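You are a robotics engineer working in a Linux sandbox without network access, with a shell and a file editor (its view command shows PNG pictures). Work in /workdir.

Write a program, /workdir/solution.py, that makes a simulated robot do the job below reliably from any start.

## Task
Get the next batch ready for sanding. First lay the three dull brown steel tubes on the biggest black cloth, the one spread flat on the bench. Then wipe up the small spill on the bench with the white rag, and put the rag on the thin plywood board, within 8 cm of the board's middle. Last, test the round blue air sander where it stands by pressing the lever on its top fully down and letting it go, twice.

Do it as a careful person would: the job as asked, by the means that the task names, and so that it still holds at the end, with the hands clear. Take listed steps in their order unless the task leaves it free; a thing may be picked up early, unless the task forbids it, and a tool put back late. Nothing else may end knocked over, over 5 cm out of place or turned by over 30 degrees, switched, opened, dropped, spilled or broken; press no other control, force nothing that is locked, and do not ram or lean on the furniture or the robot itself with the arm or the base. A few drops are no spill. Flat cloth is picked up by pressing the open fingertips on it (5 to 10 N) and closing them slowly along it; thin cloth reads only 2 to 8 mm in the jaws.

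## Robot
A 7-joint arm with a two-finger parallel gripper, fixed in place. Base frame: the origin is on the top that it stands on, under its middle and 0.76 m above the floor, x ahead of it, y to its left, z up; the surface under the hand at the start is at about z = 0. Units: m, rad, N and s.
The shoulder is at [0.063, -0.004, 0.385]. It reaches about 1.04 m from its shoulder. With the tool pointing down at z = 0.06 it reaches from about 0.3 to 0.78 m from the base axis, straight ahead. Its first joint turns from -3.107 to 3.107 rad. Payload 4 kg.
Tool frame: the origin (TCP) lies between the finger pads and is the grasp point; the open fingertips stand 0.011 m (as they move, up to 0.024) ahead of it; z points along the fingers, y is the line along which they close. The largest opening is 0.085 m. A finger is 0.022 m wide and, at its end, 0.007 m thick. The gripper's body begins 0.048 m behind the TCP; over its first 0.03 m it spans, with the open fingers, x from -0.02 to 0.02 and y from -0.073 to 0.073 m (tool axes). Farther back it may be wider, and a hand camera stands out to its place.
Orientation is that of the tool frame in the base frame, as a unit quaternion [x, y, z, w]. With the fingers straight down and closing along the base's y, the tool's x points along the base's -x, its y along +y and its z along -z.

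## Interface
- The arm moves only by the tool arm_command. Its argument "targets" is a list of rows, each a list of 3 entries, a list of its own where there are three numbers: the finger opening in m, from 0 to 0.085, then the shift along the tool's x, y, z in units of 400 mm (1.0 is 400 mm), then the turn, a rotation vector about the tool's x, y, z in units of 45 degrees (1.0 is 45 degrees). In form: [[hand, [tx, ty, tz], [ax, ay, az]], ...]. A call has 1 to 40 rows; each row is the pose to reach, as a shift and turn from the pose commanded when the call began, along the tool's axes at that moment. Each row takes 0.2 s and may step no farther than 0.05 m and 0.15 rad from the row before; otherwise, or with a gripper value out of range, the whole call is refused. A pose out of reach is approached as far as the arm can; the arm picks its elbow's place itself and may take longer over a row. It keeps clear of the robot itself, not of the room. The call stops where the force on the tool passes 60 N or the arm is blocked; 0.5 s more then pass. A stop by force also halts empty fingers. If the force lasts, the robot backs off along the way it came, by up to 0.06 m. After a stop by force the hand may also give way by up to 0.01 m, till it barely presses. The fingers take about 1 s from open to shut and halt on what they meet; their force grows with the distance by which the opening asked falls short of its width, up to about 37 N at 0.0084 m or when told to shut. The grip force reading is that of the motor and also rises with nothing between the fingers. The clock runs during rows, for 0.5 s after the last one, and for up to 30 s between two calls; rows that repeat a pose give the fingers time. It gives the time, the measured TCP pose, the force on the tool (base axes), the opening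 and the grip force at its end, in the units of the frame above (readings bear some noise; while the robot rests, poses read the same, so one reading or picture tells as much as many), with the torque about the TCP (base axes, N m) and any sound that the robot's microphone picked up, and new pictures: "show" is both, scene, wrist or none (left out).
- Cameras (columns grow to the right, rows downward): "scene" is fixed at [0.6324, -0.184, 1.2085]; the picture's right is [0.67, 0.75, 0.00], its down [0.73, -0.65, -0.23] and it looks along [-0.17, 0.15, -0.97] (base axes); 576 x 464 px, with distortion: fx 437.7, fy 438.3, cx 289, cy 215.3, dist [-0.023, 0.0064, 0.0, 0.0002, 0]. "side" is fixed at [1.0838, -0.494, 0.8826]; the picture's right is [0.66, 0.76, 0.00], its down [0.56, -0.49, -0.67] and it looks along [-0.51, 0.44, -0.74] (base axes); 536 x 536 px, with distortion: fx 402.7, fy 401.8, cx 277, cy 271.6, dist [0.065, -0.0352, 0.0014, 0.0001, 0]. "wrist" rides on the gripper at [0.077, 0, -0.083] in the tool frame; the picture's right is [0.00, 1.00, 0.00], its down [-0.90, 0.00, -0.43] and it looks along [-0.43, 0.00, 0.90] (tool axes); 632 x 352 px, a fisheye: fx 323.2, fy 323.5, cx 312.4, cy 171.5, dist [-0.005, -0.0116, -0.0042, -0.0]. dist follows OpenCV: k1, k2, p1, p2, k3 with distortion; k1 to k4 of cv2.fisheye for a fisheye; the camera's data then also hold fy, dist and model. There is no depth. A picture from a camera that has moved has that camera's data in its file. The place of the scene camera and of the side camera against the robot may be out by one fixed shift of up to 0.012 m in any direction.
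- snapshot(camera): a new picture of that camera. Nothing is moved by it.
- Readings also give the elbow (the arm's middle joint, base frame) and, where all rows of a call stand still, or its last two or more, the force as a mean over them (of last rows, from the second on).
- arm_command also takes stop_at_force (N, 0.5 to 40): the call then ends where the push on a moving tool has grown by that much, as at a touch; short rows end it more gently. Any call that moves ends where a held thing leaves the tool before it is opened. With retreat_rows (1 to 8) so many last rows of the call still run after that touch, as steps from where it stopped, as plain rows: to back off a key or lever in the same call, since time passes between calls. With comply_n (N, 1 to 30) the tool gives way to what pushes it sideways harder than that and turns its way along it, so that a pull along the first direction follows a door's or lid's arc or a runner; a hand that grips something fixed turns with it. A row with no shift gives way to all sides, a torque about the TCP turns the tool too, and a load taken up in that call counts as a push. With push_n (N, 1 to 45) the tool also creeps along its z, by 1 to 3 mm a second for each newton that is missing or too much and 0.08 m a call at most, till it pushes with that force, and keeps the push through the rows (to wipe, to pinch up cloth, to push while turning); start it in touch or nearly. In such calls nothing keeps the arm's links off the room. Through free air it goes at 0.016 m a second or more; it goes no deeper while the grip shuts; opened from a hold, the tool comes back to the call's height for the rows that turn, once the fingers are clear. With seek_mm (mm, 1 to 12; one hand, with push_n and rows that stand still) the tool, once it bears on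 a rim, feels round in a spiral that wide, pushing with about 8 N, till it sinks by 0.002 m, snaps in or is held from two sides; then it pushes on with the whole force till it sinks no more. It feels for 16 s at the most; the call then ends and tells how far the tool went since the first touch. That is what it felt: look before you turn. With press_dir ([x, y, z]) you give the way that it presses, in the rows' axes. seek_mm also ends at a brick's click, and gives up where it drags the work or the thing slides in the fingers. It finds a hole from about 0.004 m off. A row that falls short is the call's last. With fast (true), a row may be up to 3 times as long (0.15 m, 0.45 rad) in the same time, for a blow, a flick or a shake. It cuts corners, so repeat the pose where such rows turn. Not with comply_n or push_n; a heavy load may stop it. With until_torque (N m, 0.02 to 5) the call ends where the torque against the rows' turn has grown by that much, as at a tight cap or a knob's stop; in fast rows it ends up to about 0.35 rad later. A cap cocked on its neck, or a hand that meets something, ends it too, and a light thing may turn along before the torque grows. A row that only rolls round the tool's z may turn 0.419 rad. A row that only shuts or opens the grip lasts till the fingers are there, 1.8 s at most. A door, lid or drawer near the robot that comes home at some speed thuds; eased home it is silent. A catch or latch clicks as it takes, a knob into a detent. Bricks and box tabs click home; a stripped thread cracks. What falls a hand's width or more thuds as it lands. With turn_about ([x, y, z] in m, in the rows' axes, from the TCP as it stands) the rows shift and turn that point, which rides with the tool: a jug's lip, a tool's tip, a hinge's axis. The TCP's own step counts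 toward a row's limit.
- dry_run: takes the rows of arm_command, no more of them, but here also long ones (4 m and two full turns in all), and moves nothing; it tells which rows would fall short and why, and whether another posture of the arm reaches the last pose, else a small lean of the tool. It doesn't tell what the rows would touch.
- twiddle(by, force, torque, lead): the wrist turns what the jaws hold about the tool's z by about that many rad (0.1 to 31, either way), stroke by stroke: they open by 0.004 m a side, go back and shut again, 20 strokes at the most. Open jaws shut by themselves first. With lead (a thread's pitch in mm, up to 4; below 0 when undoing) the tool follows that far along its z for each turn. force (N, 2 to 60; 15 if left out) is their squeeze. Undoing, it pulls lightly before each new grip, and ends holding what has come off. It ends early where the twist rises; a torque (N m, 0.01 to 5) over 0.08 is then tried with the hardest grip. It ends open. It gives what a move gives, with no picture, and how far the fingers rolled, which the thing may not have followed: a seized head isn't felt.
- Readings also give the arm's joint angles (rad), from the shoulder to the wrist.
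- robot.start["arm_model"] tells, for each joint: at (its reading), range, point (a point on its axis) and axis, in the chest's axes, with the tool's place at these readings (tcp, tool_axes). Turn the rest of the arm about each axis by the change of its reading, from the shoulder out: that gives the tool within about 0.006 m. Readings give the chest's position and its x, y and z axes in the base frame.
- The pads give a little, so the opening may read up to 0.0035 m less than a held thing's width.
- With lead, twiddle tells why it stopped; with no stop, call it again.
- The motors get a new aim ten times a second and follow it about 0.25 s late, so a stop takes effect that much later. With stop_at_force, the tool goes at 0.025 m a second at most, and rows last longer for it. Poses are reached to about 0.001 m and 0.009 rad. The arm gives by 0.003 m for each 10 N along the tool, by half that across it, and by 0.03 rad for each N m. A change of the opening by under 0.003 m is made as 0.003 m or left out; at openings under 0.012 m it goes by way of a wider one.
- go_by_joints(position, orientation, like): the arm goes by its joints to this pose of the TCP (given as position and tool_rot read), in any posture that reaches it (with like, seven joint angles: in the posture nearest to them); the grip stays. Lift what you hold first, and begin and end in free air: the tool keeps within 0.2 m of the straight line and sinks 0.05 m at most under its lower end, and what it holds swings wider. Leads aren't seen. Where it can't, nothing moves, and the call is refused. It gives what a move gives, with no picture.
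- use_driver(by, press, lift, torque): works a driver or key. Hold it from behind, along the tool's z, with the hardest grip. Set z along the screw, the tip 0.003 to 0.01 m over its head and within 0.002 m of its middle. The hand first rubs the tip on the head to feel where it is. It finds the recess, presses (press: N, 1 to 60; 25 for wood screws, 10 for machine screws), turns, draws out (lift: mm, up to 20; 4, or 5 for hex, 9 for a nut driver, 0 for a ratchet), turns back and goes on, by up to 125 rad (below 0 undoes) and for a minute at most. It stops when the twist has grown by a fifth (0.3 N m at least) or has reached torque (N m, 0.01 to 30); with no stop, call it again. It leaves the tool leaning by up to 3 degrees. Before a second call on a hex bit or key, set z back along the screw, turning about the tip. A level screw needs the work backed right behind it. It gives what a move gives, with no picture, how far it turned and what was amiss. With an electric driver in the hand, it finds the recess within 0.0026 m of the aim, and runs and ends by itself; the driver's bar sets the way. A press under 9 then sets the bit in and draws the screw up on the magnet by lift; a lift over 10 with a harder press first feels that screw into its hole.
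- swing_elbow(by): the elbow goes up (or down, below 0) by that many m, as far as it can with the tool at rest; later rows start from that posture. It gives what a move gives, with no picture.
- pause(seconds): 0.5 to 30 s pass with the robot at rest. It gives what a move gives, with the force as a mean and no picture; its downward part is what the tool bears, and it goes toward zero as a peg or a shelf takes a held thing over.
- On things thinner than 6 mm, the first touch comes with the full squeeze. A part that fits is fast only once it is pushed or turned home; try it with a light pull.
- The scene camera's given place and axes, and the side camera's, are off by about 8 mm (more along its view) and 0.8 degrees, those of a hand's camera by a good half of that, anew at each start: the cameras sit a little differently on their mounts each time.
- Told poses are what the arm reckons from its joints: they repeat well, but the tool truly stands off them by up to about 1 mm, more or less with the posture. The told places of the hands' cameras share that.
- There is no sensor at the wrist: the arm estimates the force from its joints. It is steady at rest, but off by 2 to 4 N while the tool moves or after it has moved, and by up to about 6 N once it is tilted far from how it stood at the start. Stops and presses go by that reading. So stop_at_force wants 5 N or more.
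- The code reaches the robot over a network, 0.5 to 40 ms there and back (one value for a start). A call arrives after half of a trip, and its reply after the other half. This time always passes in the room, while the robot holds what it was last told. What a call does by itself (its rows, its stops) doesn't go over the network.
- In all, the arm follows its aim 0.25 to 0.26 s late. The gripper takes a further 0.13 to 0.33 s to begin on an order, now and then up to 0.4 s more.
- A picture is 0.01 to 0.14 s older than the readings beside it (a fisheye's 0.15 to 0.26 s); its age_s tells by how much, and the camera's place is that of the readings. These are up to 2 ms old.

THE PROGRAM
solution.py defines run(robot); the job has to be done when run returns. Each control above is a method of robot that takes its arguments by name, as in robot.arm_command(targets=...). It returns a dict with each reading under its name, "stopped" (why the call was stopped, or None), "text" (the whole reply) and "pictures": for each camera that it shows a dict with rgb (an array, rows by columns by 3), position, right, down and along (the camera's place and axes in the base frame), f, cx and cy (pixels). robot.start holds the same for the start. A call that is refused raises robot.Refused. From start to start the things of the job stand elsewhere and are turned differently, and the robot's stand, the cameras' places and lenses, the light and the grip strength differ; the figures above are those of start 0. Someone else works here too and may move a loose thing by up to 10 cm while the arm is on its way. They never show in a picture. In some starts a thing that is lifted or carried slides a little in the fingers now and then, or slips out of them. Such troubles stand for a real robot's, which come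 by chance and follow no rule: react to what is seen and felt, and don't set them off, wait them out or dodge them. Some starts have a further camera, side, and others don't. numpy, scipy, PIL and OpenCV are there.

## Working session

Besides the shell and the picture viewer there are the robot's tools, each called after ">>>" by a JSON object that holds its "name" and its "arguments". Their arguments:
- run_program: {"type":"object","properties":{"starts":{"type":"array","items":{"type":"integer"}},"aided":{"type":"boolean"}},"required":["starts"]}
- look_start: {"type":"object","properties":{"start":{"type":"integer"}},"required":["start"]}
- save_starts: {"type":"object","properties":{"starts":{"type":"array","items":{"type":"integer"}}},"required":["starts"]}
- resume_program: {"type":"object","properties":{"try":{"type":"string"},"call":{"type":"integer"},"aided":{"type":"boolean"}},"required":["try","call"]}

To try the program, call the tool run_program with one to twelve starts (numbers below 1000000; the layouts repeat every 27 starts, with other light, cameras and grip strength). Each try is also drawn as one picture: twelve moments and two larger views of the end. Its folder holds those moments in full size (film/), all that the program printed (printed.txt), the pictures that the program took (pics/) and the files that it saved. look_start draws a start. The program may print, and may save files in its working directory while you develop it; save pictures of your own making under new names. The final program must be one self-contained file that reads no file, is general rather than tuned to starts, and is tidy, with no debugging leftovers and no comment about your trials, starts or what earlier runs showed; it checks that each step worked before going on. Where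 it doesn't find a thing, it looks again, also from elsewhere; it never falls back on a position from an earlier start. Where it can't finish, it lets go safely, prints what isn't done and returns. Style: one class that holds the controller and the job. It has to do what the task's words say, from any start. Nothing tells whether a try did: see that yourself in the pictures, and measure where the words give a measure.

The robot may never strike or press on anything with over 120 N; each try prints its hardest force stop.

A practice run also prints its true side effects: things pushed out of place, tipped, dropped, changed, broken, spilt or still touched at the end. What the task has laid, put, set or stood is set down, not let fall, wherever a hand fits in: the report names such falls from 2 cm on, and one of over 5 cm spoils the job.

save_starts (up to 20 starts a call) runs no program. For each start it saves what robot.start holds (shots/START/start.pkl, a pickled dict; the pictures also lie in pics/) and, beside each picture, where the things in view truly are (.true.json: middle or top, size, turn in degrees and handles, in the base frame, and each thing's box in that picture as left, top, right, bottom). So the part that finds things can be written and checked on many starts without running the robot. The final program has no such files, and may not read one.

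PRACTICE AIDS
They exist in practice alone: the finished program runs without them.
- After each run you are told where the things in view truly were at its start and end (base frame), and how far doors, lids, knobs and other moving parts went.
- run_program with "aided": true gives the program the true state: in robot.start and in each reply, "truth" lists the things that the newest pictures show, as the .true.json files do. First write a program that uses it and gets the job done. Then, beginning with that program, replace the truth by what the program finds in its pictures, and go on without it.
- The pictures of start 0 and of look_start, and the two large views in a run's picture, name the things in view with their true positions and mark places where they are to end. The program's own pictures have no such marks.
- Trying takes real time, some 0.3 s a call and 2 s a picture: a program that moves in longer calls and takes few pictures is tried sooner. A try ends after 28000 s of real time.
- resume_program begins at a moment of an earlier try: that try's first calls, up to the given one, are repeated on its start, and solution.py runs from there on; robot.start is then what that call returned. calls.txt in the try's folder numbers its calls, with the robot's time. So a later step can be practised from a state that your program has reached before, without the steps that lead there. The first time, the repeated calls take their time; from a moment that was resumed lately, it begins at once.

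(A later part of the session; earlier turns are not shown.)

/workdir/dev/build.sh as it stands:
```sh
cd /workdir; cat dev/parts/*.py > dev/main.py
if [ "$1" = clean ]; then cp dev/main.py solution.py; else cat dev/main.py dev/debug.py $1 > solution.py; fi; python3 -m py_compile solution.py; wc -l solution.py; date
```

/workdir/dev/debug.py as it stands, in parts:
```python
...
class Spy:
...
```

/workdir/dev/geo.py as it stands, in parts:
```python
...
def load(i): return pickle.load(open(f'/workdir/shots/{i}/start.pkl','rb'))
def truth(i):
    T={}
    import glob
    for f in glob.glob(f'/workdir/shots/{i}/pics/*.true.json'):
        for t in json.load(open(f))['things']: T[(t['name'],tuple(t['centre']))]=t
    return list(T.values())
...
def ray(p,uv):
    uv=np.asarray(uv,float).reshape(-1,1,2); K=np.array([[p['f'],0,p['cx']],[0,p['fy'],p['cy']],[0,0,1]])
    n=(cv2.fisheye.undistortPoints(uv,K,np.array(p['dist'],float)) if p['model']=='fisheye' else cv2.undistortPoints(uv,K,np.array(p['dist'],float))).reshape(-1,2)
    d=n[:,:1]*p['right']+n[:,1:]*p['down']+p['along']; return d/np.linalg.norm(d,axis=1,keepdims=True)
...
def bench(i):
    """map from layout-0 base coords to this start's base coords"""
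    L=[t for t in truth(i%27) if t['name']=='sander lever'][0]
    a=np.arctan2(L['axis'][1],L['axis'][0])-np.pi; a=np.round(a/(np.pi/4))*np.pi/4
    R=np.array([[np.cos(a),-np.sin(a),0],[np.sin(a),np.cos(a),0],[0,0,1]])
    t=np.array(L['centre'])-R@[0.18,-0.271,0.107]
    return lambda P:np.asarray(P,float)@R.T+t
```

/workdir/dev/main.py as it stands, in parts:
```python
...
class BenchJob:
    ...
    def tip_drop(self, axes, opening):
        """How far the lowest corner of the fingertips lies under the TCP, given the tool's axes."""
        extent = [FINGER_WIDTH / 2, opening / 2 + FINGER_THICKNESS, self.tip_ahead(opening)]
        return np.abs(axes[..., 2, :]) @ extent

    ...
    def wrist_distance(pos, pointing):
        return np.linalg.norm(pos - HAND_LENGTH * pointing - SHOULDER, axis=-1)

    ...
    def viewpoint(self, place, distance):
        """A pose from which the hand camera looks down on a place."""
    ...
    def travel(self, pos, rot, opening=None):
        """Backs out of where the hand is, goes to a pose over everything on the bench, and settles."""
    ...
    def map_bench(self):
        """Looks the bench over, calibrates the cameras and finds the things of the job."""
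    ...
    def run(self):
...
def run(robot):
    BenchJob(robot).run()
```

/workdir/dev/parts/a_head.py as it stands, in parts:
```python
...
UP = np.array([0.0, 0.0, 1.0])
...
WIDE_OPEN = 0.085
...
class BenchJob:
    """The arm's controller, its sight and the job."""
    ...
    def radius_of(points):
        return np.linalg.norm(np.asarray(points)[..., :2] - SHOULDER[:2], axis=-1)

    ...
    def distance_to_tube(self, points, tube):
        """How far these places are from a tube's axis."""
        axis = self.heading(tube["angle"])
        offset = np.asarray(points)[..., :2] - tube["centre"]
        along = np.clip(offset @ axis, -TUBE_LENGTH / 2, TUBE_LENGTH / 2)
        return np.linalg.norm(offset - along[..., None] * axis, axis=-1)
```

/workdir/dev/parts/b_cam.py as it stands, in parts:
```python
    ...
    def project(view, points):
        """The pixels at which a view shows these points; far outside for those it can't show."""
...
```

```bash
cd /workdir && cat dev/geo.py dev/off.py dev/t1.py dev/t2.py dev/mont.py; ls shots/0 shots/0/pics; cat shots/0/pics/*scene.true.json | head -c 5000; python3 -c "
import pickle
d=pickle.load(open('shots/0/start.pkl','rb'))
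print(d.keys()); print({k:v for k,v in d.items() if k not in ('pictures',)}); print({k:(v if k!='rgb' else v.shape) for k,v in d['pictures']['wrist'].items()})"
```

```text
import numpy as np, cv2, pickle, json
def load(i): return pickle.load(open(f'/workdir/shots/{i}/start.pkl','rb'))
def truth(i):
    T={}
    import glob
    for f in glob.glob(f'/workdir/shots/{i}/pics/*.true.json'):
        for t in json.load(open(f))['things']: T[(t['name'],tuple(t['centre']))]=t
    return list(T.values())
def loadpic(base):
    p=json.load(open(base+'.json'))
    for k in ('position','right','down','along','dist'): p[k]=np.array(p[k],float)
    import os
    f=base+'.png' if os.path.exists(base+'.png') else base+'.jpg'
    p['rgb']=cv2.imread(f)[:,:,::-1].copy(); return p
def project(p,P):
    P=np.asarray(P,float); d=P-p['position']
    x,y,z=d@p['right'],d@p['down'],d@p['along']
    k=p['dist']
    if p['model']=='fisheye':
        r=np.hypot(x,y)+1e-12; t=np.arctan2(r,z); t2=t*t
        s=t*(1+t2*(k[0]+t2*(k[1]+t2*(k[2]+t2*k[3]))))/r
        a,b=x*s,y*s; ok=t<1.15
    else:
        z=np.maximum(z,1e-3); a,b=x/z,y/z; r2=a*a+b*b; s=1+r2*(k[0]+r2*(k[1]+r2*k[4])); ok=r2<1.3
        a,b=a*s+2*k[2]*a*b+k[3]*(r2+2*a*a), b*s+k[2]*(r2+2*b*b)+2*k[3]*a*b
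    uv=np.stack([p['f']*a+p['cx'],p['fy']*b+p['cy']],-1)
    return np.where(ok[...,None],uv,-1000)
def ray(p,uv):
    uv=np.asarray(uv,float).reshape(-1,1,2); K=np.array([[p['f'],0,p['cx']],[0,p['fy'],p['cy']],[0,0,1]])
    n=(cv2.fisheye.undistortPoints(uv,K,np.array(p['dist'],float)) if p['model']=='fisheye' else cv2.undistortPoints(uv,K,np.array(p['dist'],float))).reshape(-1,2)
    d=n[:,:1]*p['right']+n[:,1:]*p['down']+p['along']; return d/np.linalg.norm(d,axis=1,keepdims=True)
def tri(obs):
    A=np.zeros((3,3));b=np.zeros(3)
    for p,uv in obs:
        d=ray(p,uv)[0];M=np.eye(3)-np.outer(d,d);A+=M;b+=M@p['position']
    return np.linalg.solve(A,b)
def ortho(p,z=0,x=(-0.3,1.3),y=(-0.9,0.9),res=0.002):
    X,Y=np.meshgrid(np.arange(*x,res),np.arange(*y,res),indexing='ij')
    uv=project(p,np.stack([X,Y,np.full_like(X,z)],-1)).astype(np.float32)
    return cv2.remap(p['rgb'],uv[...,0],uv[...,1],cv2.INTER_LINEAR)
def bench(i):
    """map from layout-0 base coords to this start's base coords"""
    L=[t for t in truth(i%27) if t['name']=='sander lever'][0]
    a=np.arctan2(L['axis'][1],L['axis'][0])-np.pi; a=np.round(a/(np.pi/4))*np.pi/4
    R=np.array([[np.cos(a),-np.sin(a),0],[np.sin(a),np.cos(a),0],[0,0,1]])
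    t=np.array(L['centre'])-R@[0.18,-0.271,0.107]
    return lambda P:np.asarray(P,float)@R.T+t
import sys,glob,types; sys.path.insert(0,'/workdir/dev')
from geo import *; from mont import mont
np.set_printoptions(suppress=True,linewidth=170,precision=3)
src=''.join(open(f).read() for f in sorted(glob.glob('/workdir/dev/parts/*.py')))
open('/workdir/dev/main.py','w').write(src)
import main; from main import *
def job_for(i):
    s=load(i); j=BenchJob(types.SimpleNamespace(start=s)); j.calibrate_hand_camera([j.as_view('wrist',s['pictures']['wrist'])])
    return j,[j.as_view(n,p) for n,p in s['pictures'].items()]
def show(j,v):
    L,a,b,seen=j.from_above(v); im=(cv2.cvtColor(cv2.merge([L,a,b]),cv2.COLOR_Lab2BGR)*255).clip(0,255).astype(np.uint8)
    im[~seen]=im[~seen]//3+np.array([0,50,0],np.uint8); return im
def outline(im,m,col): cv2.drawContours(im,cv2.findContours(m.astype(np.uint8),cv2.RETR_LIST,cv2.CHAIN_APPROX_SIMPLE)[0],-1,col,1)
def px(p): return tuple(((np.array(p[:2])-MAP_ORIGIN)/CELL)[::-1].round().astype(int).tolist())
from off import *
import time
SH=[]
for i in map(int,sys.argv[1:]):
    j,V=job_for(i);B=bench(i);T=truth(i);t0=time.time();SH.append(j.camera_shift['wrist'])
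    tr=dict(board=[t['centre'] for t in T if t['name'].startswith('ply')][0],rag=B([.3,.115,0]),spill=B([.337,-.078,0]),sander=B([.18,-.26,0]))
    out=f'{i}: '
    for n,det in dict(board=j.boards_in,rag=j.rags_in,spill=j.spills_in,sander=j.sanders_in).items():
        out+=n+' '
        for v in V:
            for t in det(v):
                e=np.linalg.norm(t['centre']-tr[n][:2])
                out+=f"{v['name'][:2]}{e*1000:.0f} " if e<0.06 else f"!!{v['name'][:2]}{t['centre'].round(2)}s{t['score']:.2f} "
        j.find(n,V)
    j.cloth=j.find_cloth(V);j.clutter=j.find_clutter(V)
    out+=f"cloth {j.cloth.sum()*CELL**2:.3f} {np.linalg.norm(j.grid[j.cloth].mean(0)-B([.44,.32,0])[:2]):.3f} t={time.time()-t0:.1f}"
    print(out)
print(np.mean(SH,0)*1000,np.std(SH,0)*1000)
from off import *
import time
G=[];E=[]
for i in map(int,sys.argv[1:]):
    j,V=job_for(i);B=bench(i);T=[dict(centre=np.array(t['centre'][:2]),angle=np.radians(t['yaw'])) for t in truth(i) if t['name'].startswith('dull')]
    for n in('board','rag','sander'):j.find(n,V)
    j.clutter=j.find_clutter(V);t0=time.time()
    for v in V:
        D=j.tubes_in(v)
        for t in T:
            vis=j.lookup(j.from_above(v)[3],j.along_tube(t['centre'],t['angle'])).mean()
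            if vis>0.55 and not any(j.same_tube(d,t,0.04) for d in D):print('miss',i,v['name'],t['centre'],round(vis,2))
        for d in D:
            t=min(T,key=lambda t:np.median(j.distance_to_tube(j.along_tube(d['centre'],d['angle']),t)))
            f=[d['score']]
            if j.same_tube(d,t,0.045) and abs(j.wrap(d['angle']-t['angle'],np.pi))<0.1:
                G.append(f);e=d['centre']-t['centre']
                if v['name']=='wrist':E.append([e@j.heading(t['angle'])*1000,e@j.heading(t['angle']+np.pi/2)*1000,d['weight']])
            else:print('false',i,v['name'],d['centre'].round(2),np.array(f).round(2))
print(time.time()-t0,len(G));print(np.percentile(G,[0,2,10,50,90,98,100],axis=0).round(2));E=np.array(E);print(len(E),np.percentile(np.abs(E),[10,50,75,90,100],axis=0))
import sys,cv2,numpy as np
def mont(imgs,cols,out,size=None,labels=None):
    if size is None: size=(max(i.shape[1] for i in imgs),max(i.shape[0] for i in imgs))
    rows=(len(imgs)+cols-1)//cols
    M=np.zeros((rows*size[1],cols*size[0],3),np.uint8)
    for k,i in enumerate(imgs):
        if i.ndim==2: i=cv2.cvtColor(i,cv2.COLOR_GRAY2BGR)
        s=min(size[0]/i.shape[1],size[1]/i.shape[0])
        j=cv2.resize(i,(int(i.shape[1]*s),int(i.shape[0]*s)),interpolation=cv2.INTER_AREA if s<1 else cv2.INTER_CUBIC)
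        if labels: cv2.putText(j,str(labels[k]),(4,18),0,0.6,(0,255,255),2)
        r,c=divmod(k,cols)
        M[r*size[1]:r*size[1]+j.shape[0],c*size[0]:c*size[0]+j.shape[1]]=j
    cv2.imwrite(out,M)
if __name__=='__main__':
    out=sys.argv[1];cols=int(sys.argv[2]);fs=sys.argv[3:]
    mont([cv2.imread(f) for f in fs],cols,out,labels=[f.replace('shots/','').replace('/pics/',' ')[-22:-4] for f in fs])
shots/0:
pics
start.pkl

shots/0/pics:
000_scene.json
000_scene.png
000_scene.true.json
000_side.json
000_side.png
000_side.true.json
000_wrist.json
000_wrist.png
000_wrist.true.json
{"time_s": 0.0, "things": [{"name": "dull steel tube", "centre": [0.922, 0.215, 0.006], "size": [0.32, 0.013, 0.013], "yaw": 129.0, "tilt": 0, "foot_top_z": [0.0, 0.013], "box": [461, 242, 473, 361]}, {"name": "black work cloth", "centre": [0.404, 0.318, 0.001], "corners": [[0.733, 0.19, 0.001], [0.725, 0.548, 0.001], [0.051, 0.54, 0.001], [0.105, 0.115, 0.001]], "top_z": 0.013, "own_corners": [[0.051, 0.54, 0.001], [0.105, 0.115, 0.001], [0.733, 0.19, 0.001], [0.725, 0.548, 0.001]], "lies_open": 1.0, "box": [243, 26, 493, 255]}, {"name": "dull steel tube", "centre": [0.518, -0.081, 0.006], "size": [0.32, 0.013, 0.013], "yaw": -87.0, "tilt": 0, "foot_top_z": [0.0, 0.013], "box": [244, 222, 329, 306]}, {"name": "dull steel tube", "centre": [0.704, -0.077, 0.006], "size": [0.32, 0.013, 0.013], "yaw": 1.0, "tilt": 0, "foot_top_z": [0.0, 0.013], "box": [293, 269, 379, 360]}, {"name": "white rag", "centre": [0.278, 0.115, 0.011], "corners": [[0.452, 0.034, 0.001], [0.388, 0.187, 0.003], [0.127, 0.128, 0.002], [0.145, 0.095, 0.001]], "top_z": 0.025, "own_corners": [[0.121, 0.116, 0.002], [0.2, 0.057, 0.001], [0.452, 0.034, 0.001], [0.335, 0.219, 0.001]], "lies_open": 0.9, "box": [247, 121, 325, 219]},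 {"name": "plywood offcut", "centre": [0.686, -0.212, 0.005], "size": [0.167, 0.222, 0.009], "yaw": 85.0, "tilt": 0, "foot_top_z": [0.0, 0.009], "box": [263, 291, 344, 388]}, {"name": "sander lever", "centre": [0.18, -0.271, 0.107], "moves": "turns", "axis": [-1.0, 0.0, 0.0], "pivot": [0.18, -0.322, 0.097], "now": -11.0, "shut_open": [-11.0, 1.0], "box": [128, 198, 159, 229]}, {"name": "sanded steel tube", "centre": [0.229, 0.487, 0.018], "size": [0.32, 0.013, 0.013], "yaw": -13.0, "tilt": 0, "foot_top_z": [0.012, 0.024], "box": [332, 27, 391, 112]}, {"name": "sanded steel tube", "centre": [0.24, 0.498, 0.018], "size": [0.32, 0.013, 0.013], "yaw": -13.0, "tilt": 0, "foot_top_z": [0.011, 0.024], "box": [337, 27, 396, 112]}, {"name": "sanded steel tube", "centre": [0.234, 0.479, 0.007], "size": [0.32, 0.013, 0.013], "yaw": -13.0, "tilt": 0, "foot_top_z": [0.001, 0.014], "box": [331, 33, 389, 116]}, {"name": "sanded steel tube", "centre": [0.245, 0.531, 0.028], "size": [0.32, 0.013, 0.013], "yaw": -13.0, "tilt": 1, "foot_top_z": [0.021, 0.035], "box": [346, 20, 406, 105]}, {"name": "sanded steel tube", "centre": [0.248, 0.503, 0.007], "size": [0.32, 0.013, 0.013], "yaw": -13.0, "tilt": 2, "foot_top_z": [0.001, 0.014]}, {"name": "sanded steel tube", "centre": [0.238, 0.512, 0.018], "size": [0.32, 0.013, 0.013], "yaw": -13.0, "tilt": 2, "foot_top_z": [0.011, 0.025], "box": [340, 25, 398, 108]}, {"name": "sanded steel tube", "centre": [0.24, 0.525, 0.017], "size": [0.32, 0.013, 0.013], "yaw": -13.0, "tilt": 2, "foot_top_z": [0.011, 0.024], "box": [344, 23, 401, 107]}, {"name": "sanded steel tube", "centre": [0.24, 0.538, 0.017], "size": [0.32, 0.013, 0.013], "yaw": -13.0, "tilt": 0, "foot_top_z": [0.011, 0.024]}, {"name": "sanded steel tube", "centre": [0.233, 0.554, 0.017], "size":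 [0.32, 0.013, 0.013], "yaw": -14.0, "tilt": 1, "foot_top_z": [0.011, 0.024], "box": [349, 16, 406, 99]}]}dict_keys(['stopped', 'text', 'clock', 'position', 'tool_rot', 'wrist_force', 'moment', 'width', 'grip_force', 'joint angles', 'elbow', 'chest position', 'chest axes', 'pictures', 'arm_model'])
{'stopped': None, 'text': 'clock: 0.0\nposition: [0.3838, 0.3219, 0.318]\ntool_rot: [0.0, 1.0, 0.0, 0.0]\nwrist_force: [0.0, 0.0, 0.0]\nmoment: [0.0, 0.0, 0.0]\nwidth: 0.0852\ngrip_force: 0.1\njoint angles: [0.682, 0.436, -0.141, 1.599, 0.066, 1.112, 2.3]\nelbow: [0.2011, 0.1071, 0.7668]\nchest position: [-0.0001, -0.0002, 0.3848]\nchest axes: [[1.0, -0.0002, 0.0], [0.0002, 1.0, 0.0], [0.0, 0.0, 1.0]]', 'clock': 0.0, 'position': [0.3838, 0.3219, 0.318], 'tool_rot': [0.0, 1.0, 0.0, 0.0], 'wrist_force': [0.0, 0.0, 0.0], 'moment': [0.0, 0.0, 0.0], 'width': 0.0852, 'grip_force': 0.1, 'joint angles': [0.682, 0.436, -0.141, 1.599, 0.066, 1.112, 2.3], 'elbow': [0.2011, 0.1071, 0.7668], 'chest position': [-0.0001, -0.0002, 0.3848], 'chest axes': [[1.0, -0.0002, 0.0], [0.0002, 1.0, 0.0], [0.0, 0.0, 1.0]], 'arm_model': {'at': [0.6826, 0.43616, -0.14207, 1.5989, 0.06667, 1.11125, 2.29982], 'range': [[-3.05433, 3.05433], [-2.19911, 2.19911], [-3.05433, 3.05433], [0.03491, 2.53073], [-3.05433, 3.05433], [-2.04204, 2.04204], [-3.05433, 3.05433]], 'point': [[0.06, 0.0, -0.1283], [0.0634, -0.0042, 0.0], [0.1364, 0.0469, 0.1907], [0.2007, 0.1074, 0.3818], [0.3206, 0.251, 0.2897], [0.3837, 0.3219, 0.2428], [0.3836, 0.3221, 0.0753]], 'axis': [[0.0, 0.0, 1.0], [-0.6309, 0.7759, 0.0], [-0.3277, -0.2665, -0.9064], [-0.7241, 0.6871, 0.0598], [-0.5974, -0.6681, 0.4435], [-0.7454, 0.6666, 0.0001], [0.0, -0.0001, 1.0]], 'slides': [False, False, False, False, False, False, False], 'tcp': [0.3836, 0.3221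, -0.0667], 'tool_axes': [[-1.0, 0.0006, 0.0], [0.0006, 1.0, 0.0001], [0.0, 0.0001, -1.0]]}}
{'position': array([0.3067, 0.3223, 0.401 ]), 'right': array([-3.e-04,  1.e+00,  2.e-03]), 'down': array([ 9.026e-01, -6.000e-04,  4.305e-01]), 'along': array([ 0.4305,  0.002 , -0.9026]), 'f': 323.2, 'cx': 312.4, 'cy': 171.5, 'fy': 323.5, 'dist': array([-0.005 , -0.0116, -0.0042, -0.    ]), 'model': 'fisheye', 'age_s': 0.171, 'rgb': (352, 632, 3)}
```

View /workdir/start0/pics/000_scene.png

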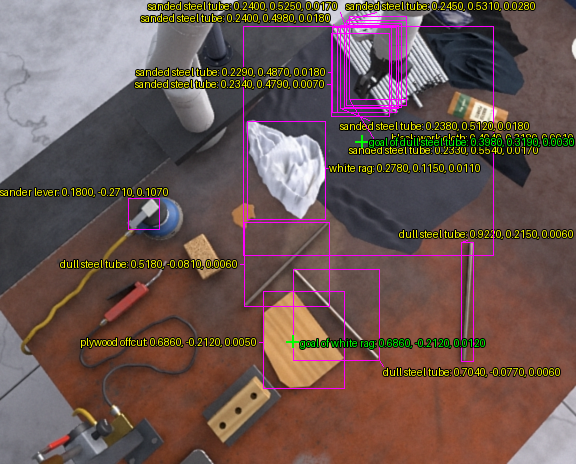

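```bash
cd /workdir && cat > dev/mock.py <<'EOF'
from off import *
import time
class Mock:
    class Refused(Exception): pass
    def __init__(s,i):
        s.start=load(i); s.pos=np.array(s.start['position']); s.rot=Rotation.from_quat(s.start['tool_rot']); s.w=0.085; s.t=0; s.n=0; s.np=0
        s.T=[dict(centre=np.array(t['centre'][:2]),angle=np.radians(t['yaw'])) for t in truth(i) if t['name'].startswith('dull')]
        s.held=None; s.pad=bench(i)([.18,-.25,0])[:2]; s.log=[]
    def reply(s,stopped=None,text='',F=0):
        r=dict(s.start); r.update(position=s.pos.tolist(),tool_rot=s.rot.as_quat().tolist(),width=s.w,stopped=stopped,text=text,clock=s.t,wrist_force=[0,0,F]); return r
    def arm_command(s,targets,stop_at_force=None,push_n=None,press_dir=None):
        s.n+=1; assert 1<=len(targets)<=40
        p0,r0=s.pos,s.rot; lp,lr=np.zeros(3),Rotation.identity(); text=''
        for w,t,a in targets:
            t=np.array(t)*.4; a=Rotation.from_rotvec(np.array(a)*np.pi/4)
            assert 0<=w<=0.085 and np.linalg.norm(t-lp)<=0.05 and (lr.inv()*a).magnitude()<=0.15,(w,np.linalg.norm(t-lp),(lr.inv()*a).magnitude())
            s.t+=max(0.2,np.linalg.norm(t-lp)/0.025 if stop_at_force else 0); lp,lr=t,a
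            s.pos,s.rot=p0+r0.apply(t),r0*a
            d=BenchJob.wrist_distance(s.pos,s.rot.apply(UP))
            if d>0.7345 or d<0.24: s.log.append(f'reach{d:.3f}@{sys._getframe(2).f_code.co_name}<{sys._getframe(3).f_code.co_name}')
            tip=s.pos+0.019*s.rot.apply(UP)
            if w<0.012 and s.held is None and s.w>=0.012 and tip[2]<0.02:
                for k,t_ in enumerate(s.T):
                    if s.job.distance_to_tube(tip,t_)<0.006: s.held=(k,s.pos,s.rot,dict(t_))
                if s.held is None: s.held='rag'
            if isinstance(s.held,tuple):
                k,p,r,t_=s.held; turn=s.rot*r.inv()
                s.T[k]=dict(centre=(s.pos+turn.apply(np.r_[t_['centre'],0]-p))[:2],angle=t_['angle']+turn.as_rotvec()[2])
            if w>0.014: s.held=None
            s.w=max(w,0.012 if isinstance(s.held,tuple) else 0.002 if s.held else 0)
            low=s.pos[2]-s.job.tip_drop(s.rot.as_matrix(),s.w)
            if np.linalg.norm(tip[:2]-s.pad)<0.02 and low<0.099:
                s.pos=s.pos+UP*(0.099-low); s.t+=.5; return s.reply('x' if stop_at_force else None,'click',20)
            if stop_at_force and low<0: s.pos=s.pos-UP*low; s.t+=.5; return s.reply('touch')
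            if low<-0.002 and not push_n: s.log.append(f'low{low:.3f}@{sys._getframe(2).f_code.co_name}')
        s.t+=.5
        return s.reply()
    def snapshot(s,camera):
        s.np+=1
        p=dict(s.start['pictures'][camera])
        if camera=='wrist':
            r0=Rotation.from_quat(s.start['tool_rot']); R=s.rot*r0.inv()
            p['position']=s.pos+R.apply(p['position']-s.start['position'])
            for k in('right','down','along'): p[k]=R.apply(p[k])
            h,w=p['rgb'].shape[:2]; uv=np.stack(np.meshgrid(np.arange(w),np.arange(h)),-1); d=ray(p,uv)
            P=p['position']+d*(p['position'][2]/np.maximum(-d[:,2:],1e-3))
            q=project(s.start['pictures']['scene'],P).reshape(h,w,2).astype(np.float32)
            p['rgb']=cv2.remap(s.start['pictures']['scene']['rgb'],q,None,cv2.INTER_LINEAR)
        return {'pictures':{camera:p}}
class J(BenchJob):
    def update_tubes(s,views): s.tubes=[dict(t,score=1) for t in s.robot.T]
    def sight_along_tube(s,view,tube): BenchJob.sight_along_tube(s,view,tube); return dict(centre=tube['centre'],angle=tube['angle'])
    def calibrate_hand_camera(s,views): pass
    def find_lever_pad(s,view,near): BenchJob.find_lever_pad(s,view,near); return s.robot.pad
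    def looks_dry(s,view): BenchJob.looks_dry(s,view); return True
    def grip_tube(s,g): print('   grasp',np.round([g['shape'][0],*np.degrees(g['shape'][1:])],2),g['firm'],round(s.radius_of(g['pos']),2)); return BenchJob.grip_tube(s,g)
    def release_rag(s): BenchJob.release_rag(s); s.placed=True
    def inspect(s,name,d):
        if name=='rag' and getattr(s,'placed',0): s.travel(*s.viewpoint(s.things['rag']['centre'],d),WIDE_OPEN); return s.things['rag']
        return BenchJob.inspect(s,name,d)
if __name__=='__main__':
  for i in map(int,sys.argv[1:]):
    m=Mock(i); j=J(m); m.job=j; t0=time.process_time(); print('start',i)
    j.run(); print('   robot s',round(m.t),'calls',m.n,'pics',m.np,'cpu',round(time.process_time()-t0),sorted(set(m.log)),[[*t['centre'].round(2),round(np.degrees(t['angle'])%180)] for t in m.T],flush=True)
EOF
cd dev && timeout 550 python3 mock.py 0 2 2>&1 | tail -30
```

```text
start 0
   grasp [-0.03  0.    0.    0.  ] True 0.46
   grasp [0. 0. 0. 0.] True 0.65
   grasp [  0.12 180.    20.   -18.  ] False 0.84
   grasp [  0. 180.   0.   0.] True 0.7
The job is done.
   robot s 164 calls 74 pics 43 cpu 7 [] [[np.float64(0.5), np.float64(0.27), 0], [np.float64(0.46), np.float64(0.32), 0], [np.float64(0.5), np.float64(0.37), 180]]
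start 2
   grasp [ -0.09 180.     0.     0.  ] False 0.42
   grasp [0. 0. 0. 0.] True 0.34
   grasp [0. 0. 0. 0.] True 0.34
   grasp [  0. 180.   0.   0.] True 0.7
   grasp [  0. 180.   0.   0.] True 0.7
   grasp [  0. 180.   0.   0.] True 0.7
   grasp [  0. 180.   0.   0.] True 0.7
   grasp [  0. 180.   0.   0.] True 0.7
   grasp [  0. 180.   0.   0.] True 0.7
   grasp [  0. 180.   0.   0.] True 0.7
   grasp [  0. 180.   0.   0.] True 0.7
   grasp [  0. 180.   0.   0.] True 0.7
   grasp [  0. 180.   0.   0.] True 0.7
   grasp [  0. 180.   0.   0.] True 0.7
Not done: laying the three dull tubes on the black cloth; wiping up the spill; putting the rag on the plywood board; pressing the sander's lever twice
   robot s 198 calls 119 pics 43 cpu 17 [] [[np.float64(0.26), np.float64(-0.48), 120], [np.float64(0.3), np.float64(-0.46), 120], [np.float64(0.67), np.float64(0.34), 120]]
```

```bash
cd /workdir/dev && sed -i "s/\[\*t\['centre'\].round(2),/[*t['centre'].round(2).tolist(),/" mock.py && (timeout 550 python3 mock.py 1 3 4 5 6 7 8 9 10 11 12 13 > /tmp/m1.txt 2>&1 & timeout 550 python3 mock.py 14 15 16 17 18 19 20 21 22 23 24 25 26 > /tmp/m2.txt 2>&1; wait); cat /tmp/m1.txt /tmp/m2.txt | uniq -c | cut -c1-200
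```

```text
      1 start 1
      1    grasp [0. 0. 0. 0.] True 0.63
      1    grasp [0. 0. 0. 0.] True 0.66
      1    grasp [  0. 180.  12.  22.] False 0.85
      1    grasp [  0. 180.   0.   0.] True 0.71
      1 The job is done.
      1    robot s 168 calls 76 pics 54 cpu 7 ['low-0.002@move_tube'] [[0.49, 0.28, 180], [0.21, 0.38, 180], [0.46, 0.33, 180]]
      1 start 3
      1    grasp [  0. 180.   0.   0.] True 0.54
      1    grasp [0. 0. 0. 0.] True 0.54
      1    grasp [  0. 180.   0.  18.] False 0.82
      1    grasp [  0. 180.   0.   0.] True 0.7
      1 The job is done.
      1    robot s 162 calls 76 pics 54 cpu 7 [] [[0.48, 0.31, 180], [0.38, 0.4, 0], [0.44, 0.36, 0]]
      1 start 4
      1    grasp [0. 0. 0. 0.] True 0.47
      1    grasp [  0. 180.   0.   0.] True 0.59
      1    grasp [  0.   0. -28.   0.] True 0.85
      1 The job is done.
      1    robot s 151 calls 66 pics 41 cpu 5 [] [[0.49, 0.28, 180], [0.45, 0.33, 180], [0.42, 0.38, 180]]
      1 start 5
      1    grasp [0. 0. 0. 0.] True 0.57
      1    grasp [0. 0. 0. 0.] True 0.63
      1    grasp [  0. 180.  24.   0.] True 0.83
      1 The job is done.
      1    robot s 152 calls 66 pics 41 cpu 5 [] [[0.5, 0.33, 170], [0.48, 0.38, 170], [0.45, 0.43, 170]]
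      1 start 6
      1    grasp [0. 0. 0. 0.] True 0.47
      1    grasp [0. 0. 0. 0.] True 0.72
      1    grasp [ -0.02   0.   -16.   -14.  ] False 0.81
      1    grasp [0. 0. 0. 0.] True 0.7
      1 The job is done.
      1    robot s 163 calls 78 pics 65 cpu 7 [] [[0.38, 0.4, 0], [0.44, 0.36, 180], [0.48, 0.31, 0]]
      1 start 7
      1    grasp [0. 0. 0. 0.] True 0.47
      1    grasp [  0. 180.   0.   0.] True 0.72
      1    grasp [  0.   0. -32.   0.] True 0.84
      1 The job is done.
      1    robot s 154 calls 68 pics 52 cpu 6 [] [[0.39, 0.4, 180], [0.44, 0.36, 180], [0.48, 0.31, 180]]
      1 start 8
      1    grasp [0. 0. 0. 0.] True 0.52
      1    grasp [0. 0. 0. 0.] True 0.58
      1    grasp [ -0.12   0.   -28.    22.  ] False 0.87
      1    grasp [0. 0. 0. 0.] True 0.69
      1 The job is done.
      1    robot s 162 calls 74 pics 43 cpu 6 ['low-0.003@move_tube'] [[0.45, 0.36, 170], [0.48, 0.31, 170], [0.5, 0.26, 170]]
      1 start 9
      1    grasp [0. 0. 0. 0.] True 0.47
      1    grasp [0. 0. 0. 0.] True 0.53
      1    grasp [  0. 180.   0.  36.] False 0.89
      1    grasp [  0. 180.   0.   0.] True 0.7
      1 The job is done.
      1    robot s 177 calls 76 pics 54 cpu 7 ['low-0.004@move_tube'] [[0.5, 0.26, 170], [0.06, 0.4, 170], [0.08, 0.36, 170]]
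      1 start 10
      1    grasp [0. 0. 0. 0.] True 0.58
      1    grasp [  0.09 180.   -24.     0.  ] False 0.22
      1    grasp [  0. 180.   0.   0.] True 0.39
      1    grasp [  0.   0. -52.   0.] True 0.91
      1 The job is done.
      1    robot s 160 calls 74 pics 43 cpu 6 [] [[0.51, 0.25, 170], [0.46, 0.34, 170], [0.49, 0.3, 170]]
      1 start 11
     14    grasp [0. 0. 0. 0.] True 0.53
      1 Not done: laying the three dull tubes on the black cloth; wiping up the spill; putting the rag on the plywood board; pressing the sander's lever twice
      1    robot s 160 calls 116 pics 37 cpu 13 [] [[0.88, 0.16, 53], [0.48, 0.0, 177], [0.59, -0.07, 0]]
      1 start 12
      1    grasp [  0. 180.   0.   0.] True 0.36
     13    grasp [  0. 180.   0.   0.] True 0.35
      1 Not done: laying the three dull tubes on the black cloth; wiping up the spill; putting the rag on the plywood board; pressing the sander's lever twice
      1    robot s 153 calls 104 pics 40 cpu 14 [] [[0.22, 0.31, 63], [0.36, -0.44, 130], [0.41, 0.04, 135]]
      1 start 13
      1    grasp [0. 0. 0. 0.] True 0.52
      1    grasp [  0. 180.   0.   0.] True 0.64
      1    grasp [  0.06 180.    52.     0.  ] False 0.89
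      1    grasp [  0. 180.   0.   0.] True 0.7
      1 The job is done.
      1    robot s 161 calls 74 pics 43 cpu 6 [] [[0.5, 0.34, 160], [0.48, 0.31, 160], [0.51, 0.25, 160]]
      1 start 14
      1    grasp [0. 0. 0. 0.] True 0.47
      1    grasp [  0. 180.   0.   0.] True 0.66
      1    grasp [  0. 180.  20.  -6.] True 0.78
      1 The job is done.
      1    robot s 149 calls 66 pics 41 cpu 6 [] [[0.5, 0.26, 170], [0.48, 0.31, 170], [0.45, 0.36, 170]]
      1 start 15
      1    grasp [0. 0. 0. 0.] True 0.47
      1    grasp [  0. 180.   0.   0.] True 0.62
      1    grasp [  0. 180.  24.   0.] True 0.81
      1 Not done: putting the rag on the plywood board; pressing the sander's lever twice
      1    robot s 162 calls 62 pics 65 cpu 8 [] [[0.45, 0.36, 180], [0.48, 0.31, 0], [0.51, 0.26, 0]]
      1 start 16
      1    grasp [0. 0. 0. 0.] True 0.57
      1    grasp [0. 0. 0. 0.] True 0.63
      1    grasp [  0.03 180.    36.   -10.  ] False 0.83
      1    grasp [  0. 180.   0.   0.] True 0.69
      1 The job is done.
      1    robot s 164 calls 74 pics 43 cpu 6 [] [[0.38, 0.39, 0], [0.45, 0.34, 180], [0.5, 0.3, 180]]
      1 start 17
     14    grasp [0. 0. 0. 0.] True 0.57
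      1 Not done: laying the three dull tubes on the black cloth; wiping up the spill; putting the rag on the plywood board; pressing the sander's lever twice
      1    robot s 160 calls 116 pics 37 cpu 14 [] [[0.88, 0.28, 174], [0.63, 0.03, 180], [0.69, -0.02, 0]]
      1 start 18
      1    grasp [0. 0. 0. 0.] True 0.57
      1    grasp [0. 0. 0. 0.] True 0.63
      1    grasp [  0. 180.  28. -14.] False 0.84
      1    grasp [  0. 180.   0.   0.] True 0.69
      1 The job is done.
      1    robot s 163 calls 74 pics 43 cpu 6 [] [[0.38, 0.46, 170], [0.46, 0.4, 170], [0.49, 0.36, 170]]
      1 start 19
      1    grasp [  0. 180.   0.   0.] True 0.36
      1    grasp [  0. 180.   0.   0.] True 0.35
      1    grasp [ 0.  0. 20.  0.] True 0.28
      1 The job is done.
      1    robot s 154 calls 66 pics 41 cpu 5 [] [[0.19, -0.28, 150], [0.18, -0.33, 150], [0.15, -0.36, 150]]
      1 start 20
      1    grasp [0. 0. 0. 0.] True 0.58
      1    grasp [  0. 180.   0.   0.] True 0.68
      1    grasp [  0. 180.  28.   0.] True 0.83
      1 The job is done.
      1    robot s 152 calls 68 pics 52 cpu 6 [] [[0.24, 0.49, 60], [0.27, 0.46, 60], [0.32, 0.45, 60]]
      1 start 21
     14    grasp [0. 0. 0. 0.] True 0.37
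      1 Not done: laying the three dull tubes on the black cloth; wiping up the spill; putting the rag on the plywood board; pressing the sander's lever twice
      1    robot s 161 calls 116 pics 37 cpu 11 [] [[0.16, 0.26, 173], [0.42, -0.04, 135], [0.43, 0.02, 136]]
      1 start 22
      1    grasp [  0. 180.   0.   0.] True 0.36
      1    grasp [  0. 180.   0.   0.] True 0.35
      1    grasp [  0. 180. -24.   0.] True 0.28
      1 The job is done.
      1    robot s 151 calls 66 pics 41 cpu 5 [] [[0.28, -0.3, 120], [0.22, -0.29, 120], [0.19, -0.32, 120]]
      1 start 23
      1    grasp [0. 0. 0. 0.] True 0.47
     13    grasp [0. 0. 0. 0.] True 0.49
      1 Not done: laying the three dull tubes on the black cloth; wiping up the spill; putting the rag on the plywood board; pressing the sander's lever twice
      1    robot s 160 calls 116 pics 37 cpu 11 [] [[0.91, 0.26, 93], [0.55, -0.02, 0], [0.59, -0.07, 0]]
      1 start 24
      1    grasp [0. 0. 0. 0.] True 0.47
      1    grasp [0. 0. 0. 0.] True 0.53
      1    grasp [  0. 180.  40.   0.] True 0.85
      1 The job is done.
      1    robot s 151 calls 66 pics 41 cpu 5 [] [[0.5, 0.28, 0], [0.46, 0.33, 180], [0.39, 0.38, 180]]
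      1 start 25
     14    grasp [0. 0. 0. 0.] True 0.5
      1 Not done: laying the three dull tubes on the black cloth; wiping up the spill; putting the rag on the plywood board; pressing the sander's lever twice
      1    robot s 160 calls 116 pics 37 cpu 14 [] [[0.9, 0.16, 165], [0.53, -0.02, 0], [0.55, -0.11, 0]]
      1 start 26
      1    grasp [0. 0. 0. 0.] True 0.53
      1    grasp [0. 0. 0. 0.] True 0.56
      1    grasp [  0. 180.   0.  22.] False 0.84
      1    grasp [  0. 180.   0.   0.] True 0.7
      1 The job is done.
      1    robot s 156 calls 74 pics 43 cpu 6 ['low-0.002@move_tube'] [[0.62, 0.32, 60], [0.55, 0.37, 60], [0.58, 0.34, 60]]
```

View /workdir/shots/2/pics/000_scene.png

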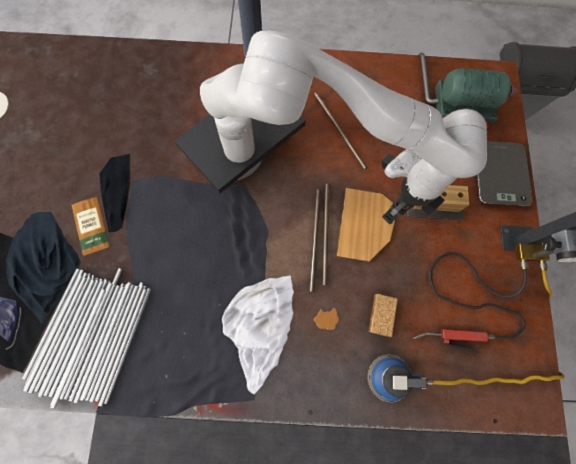

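```bash
cd /workdir && cat > dev/x_survey.py <<'EOF'
def run(robot):
    spy=Spy(robot); j=spy.job=BenchJob(spy); j.map_bench()
EOF
bash dev/build.sh dev/x_survey.py
```

```text
1307 solution.py
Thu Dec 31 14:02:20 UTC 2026
```

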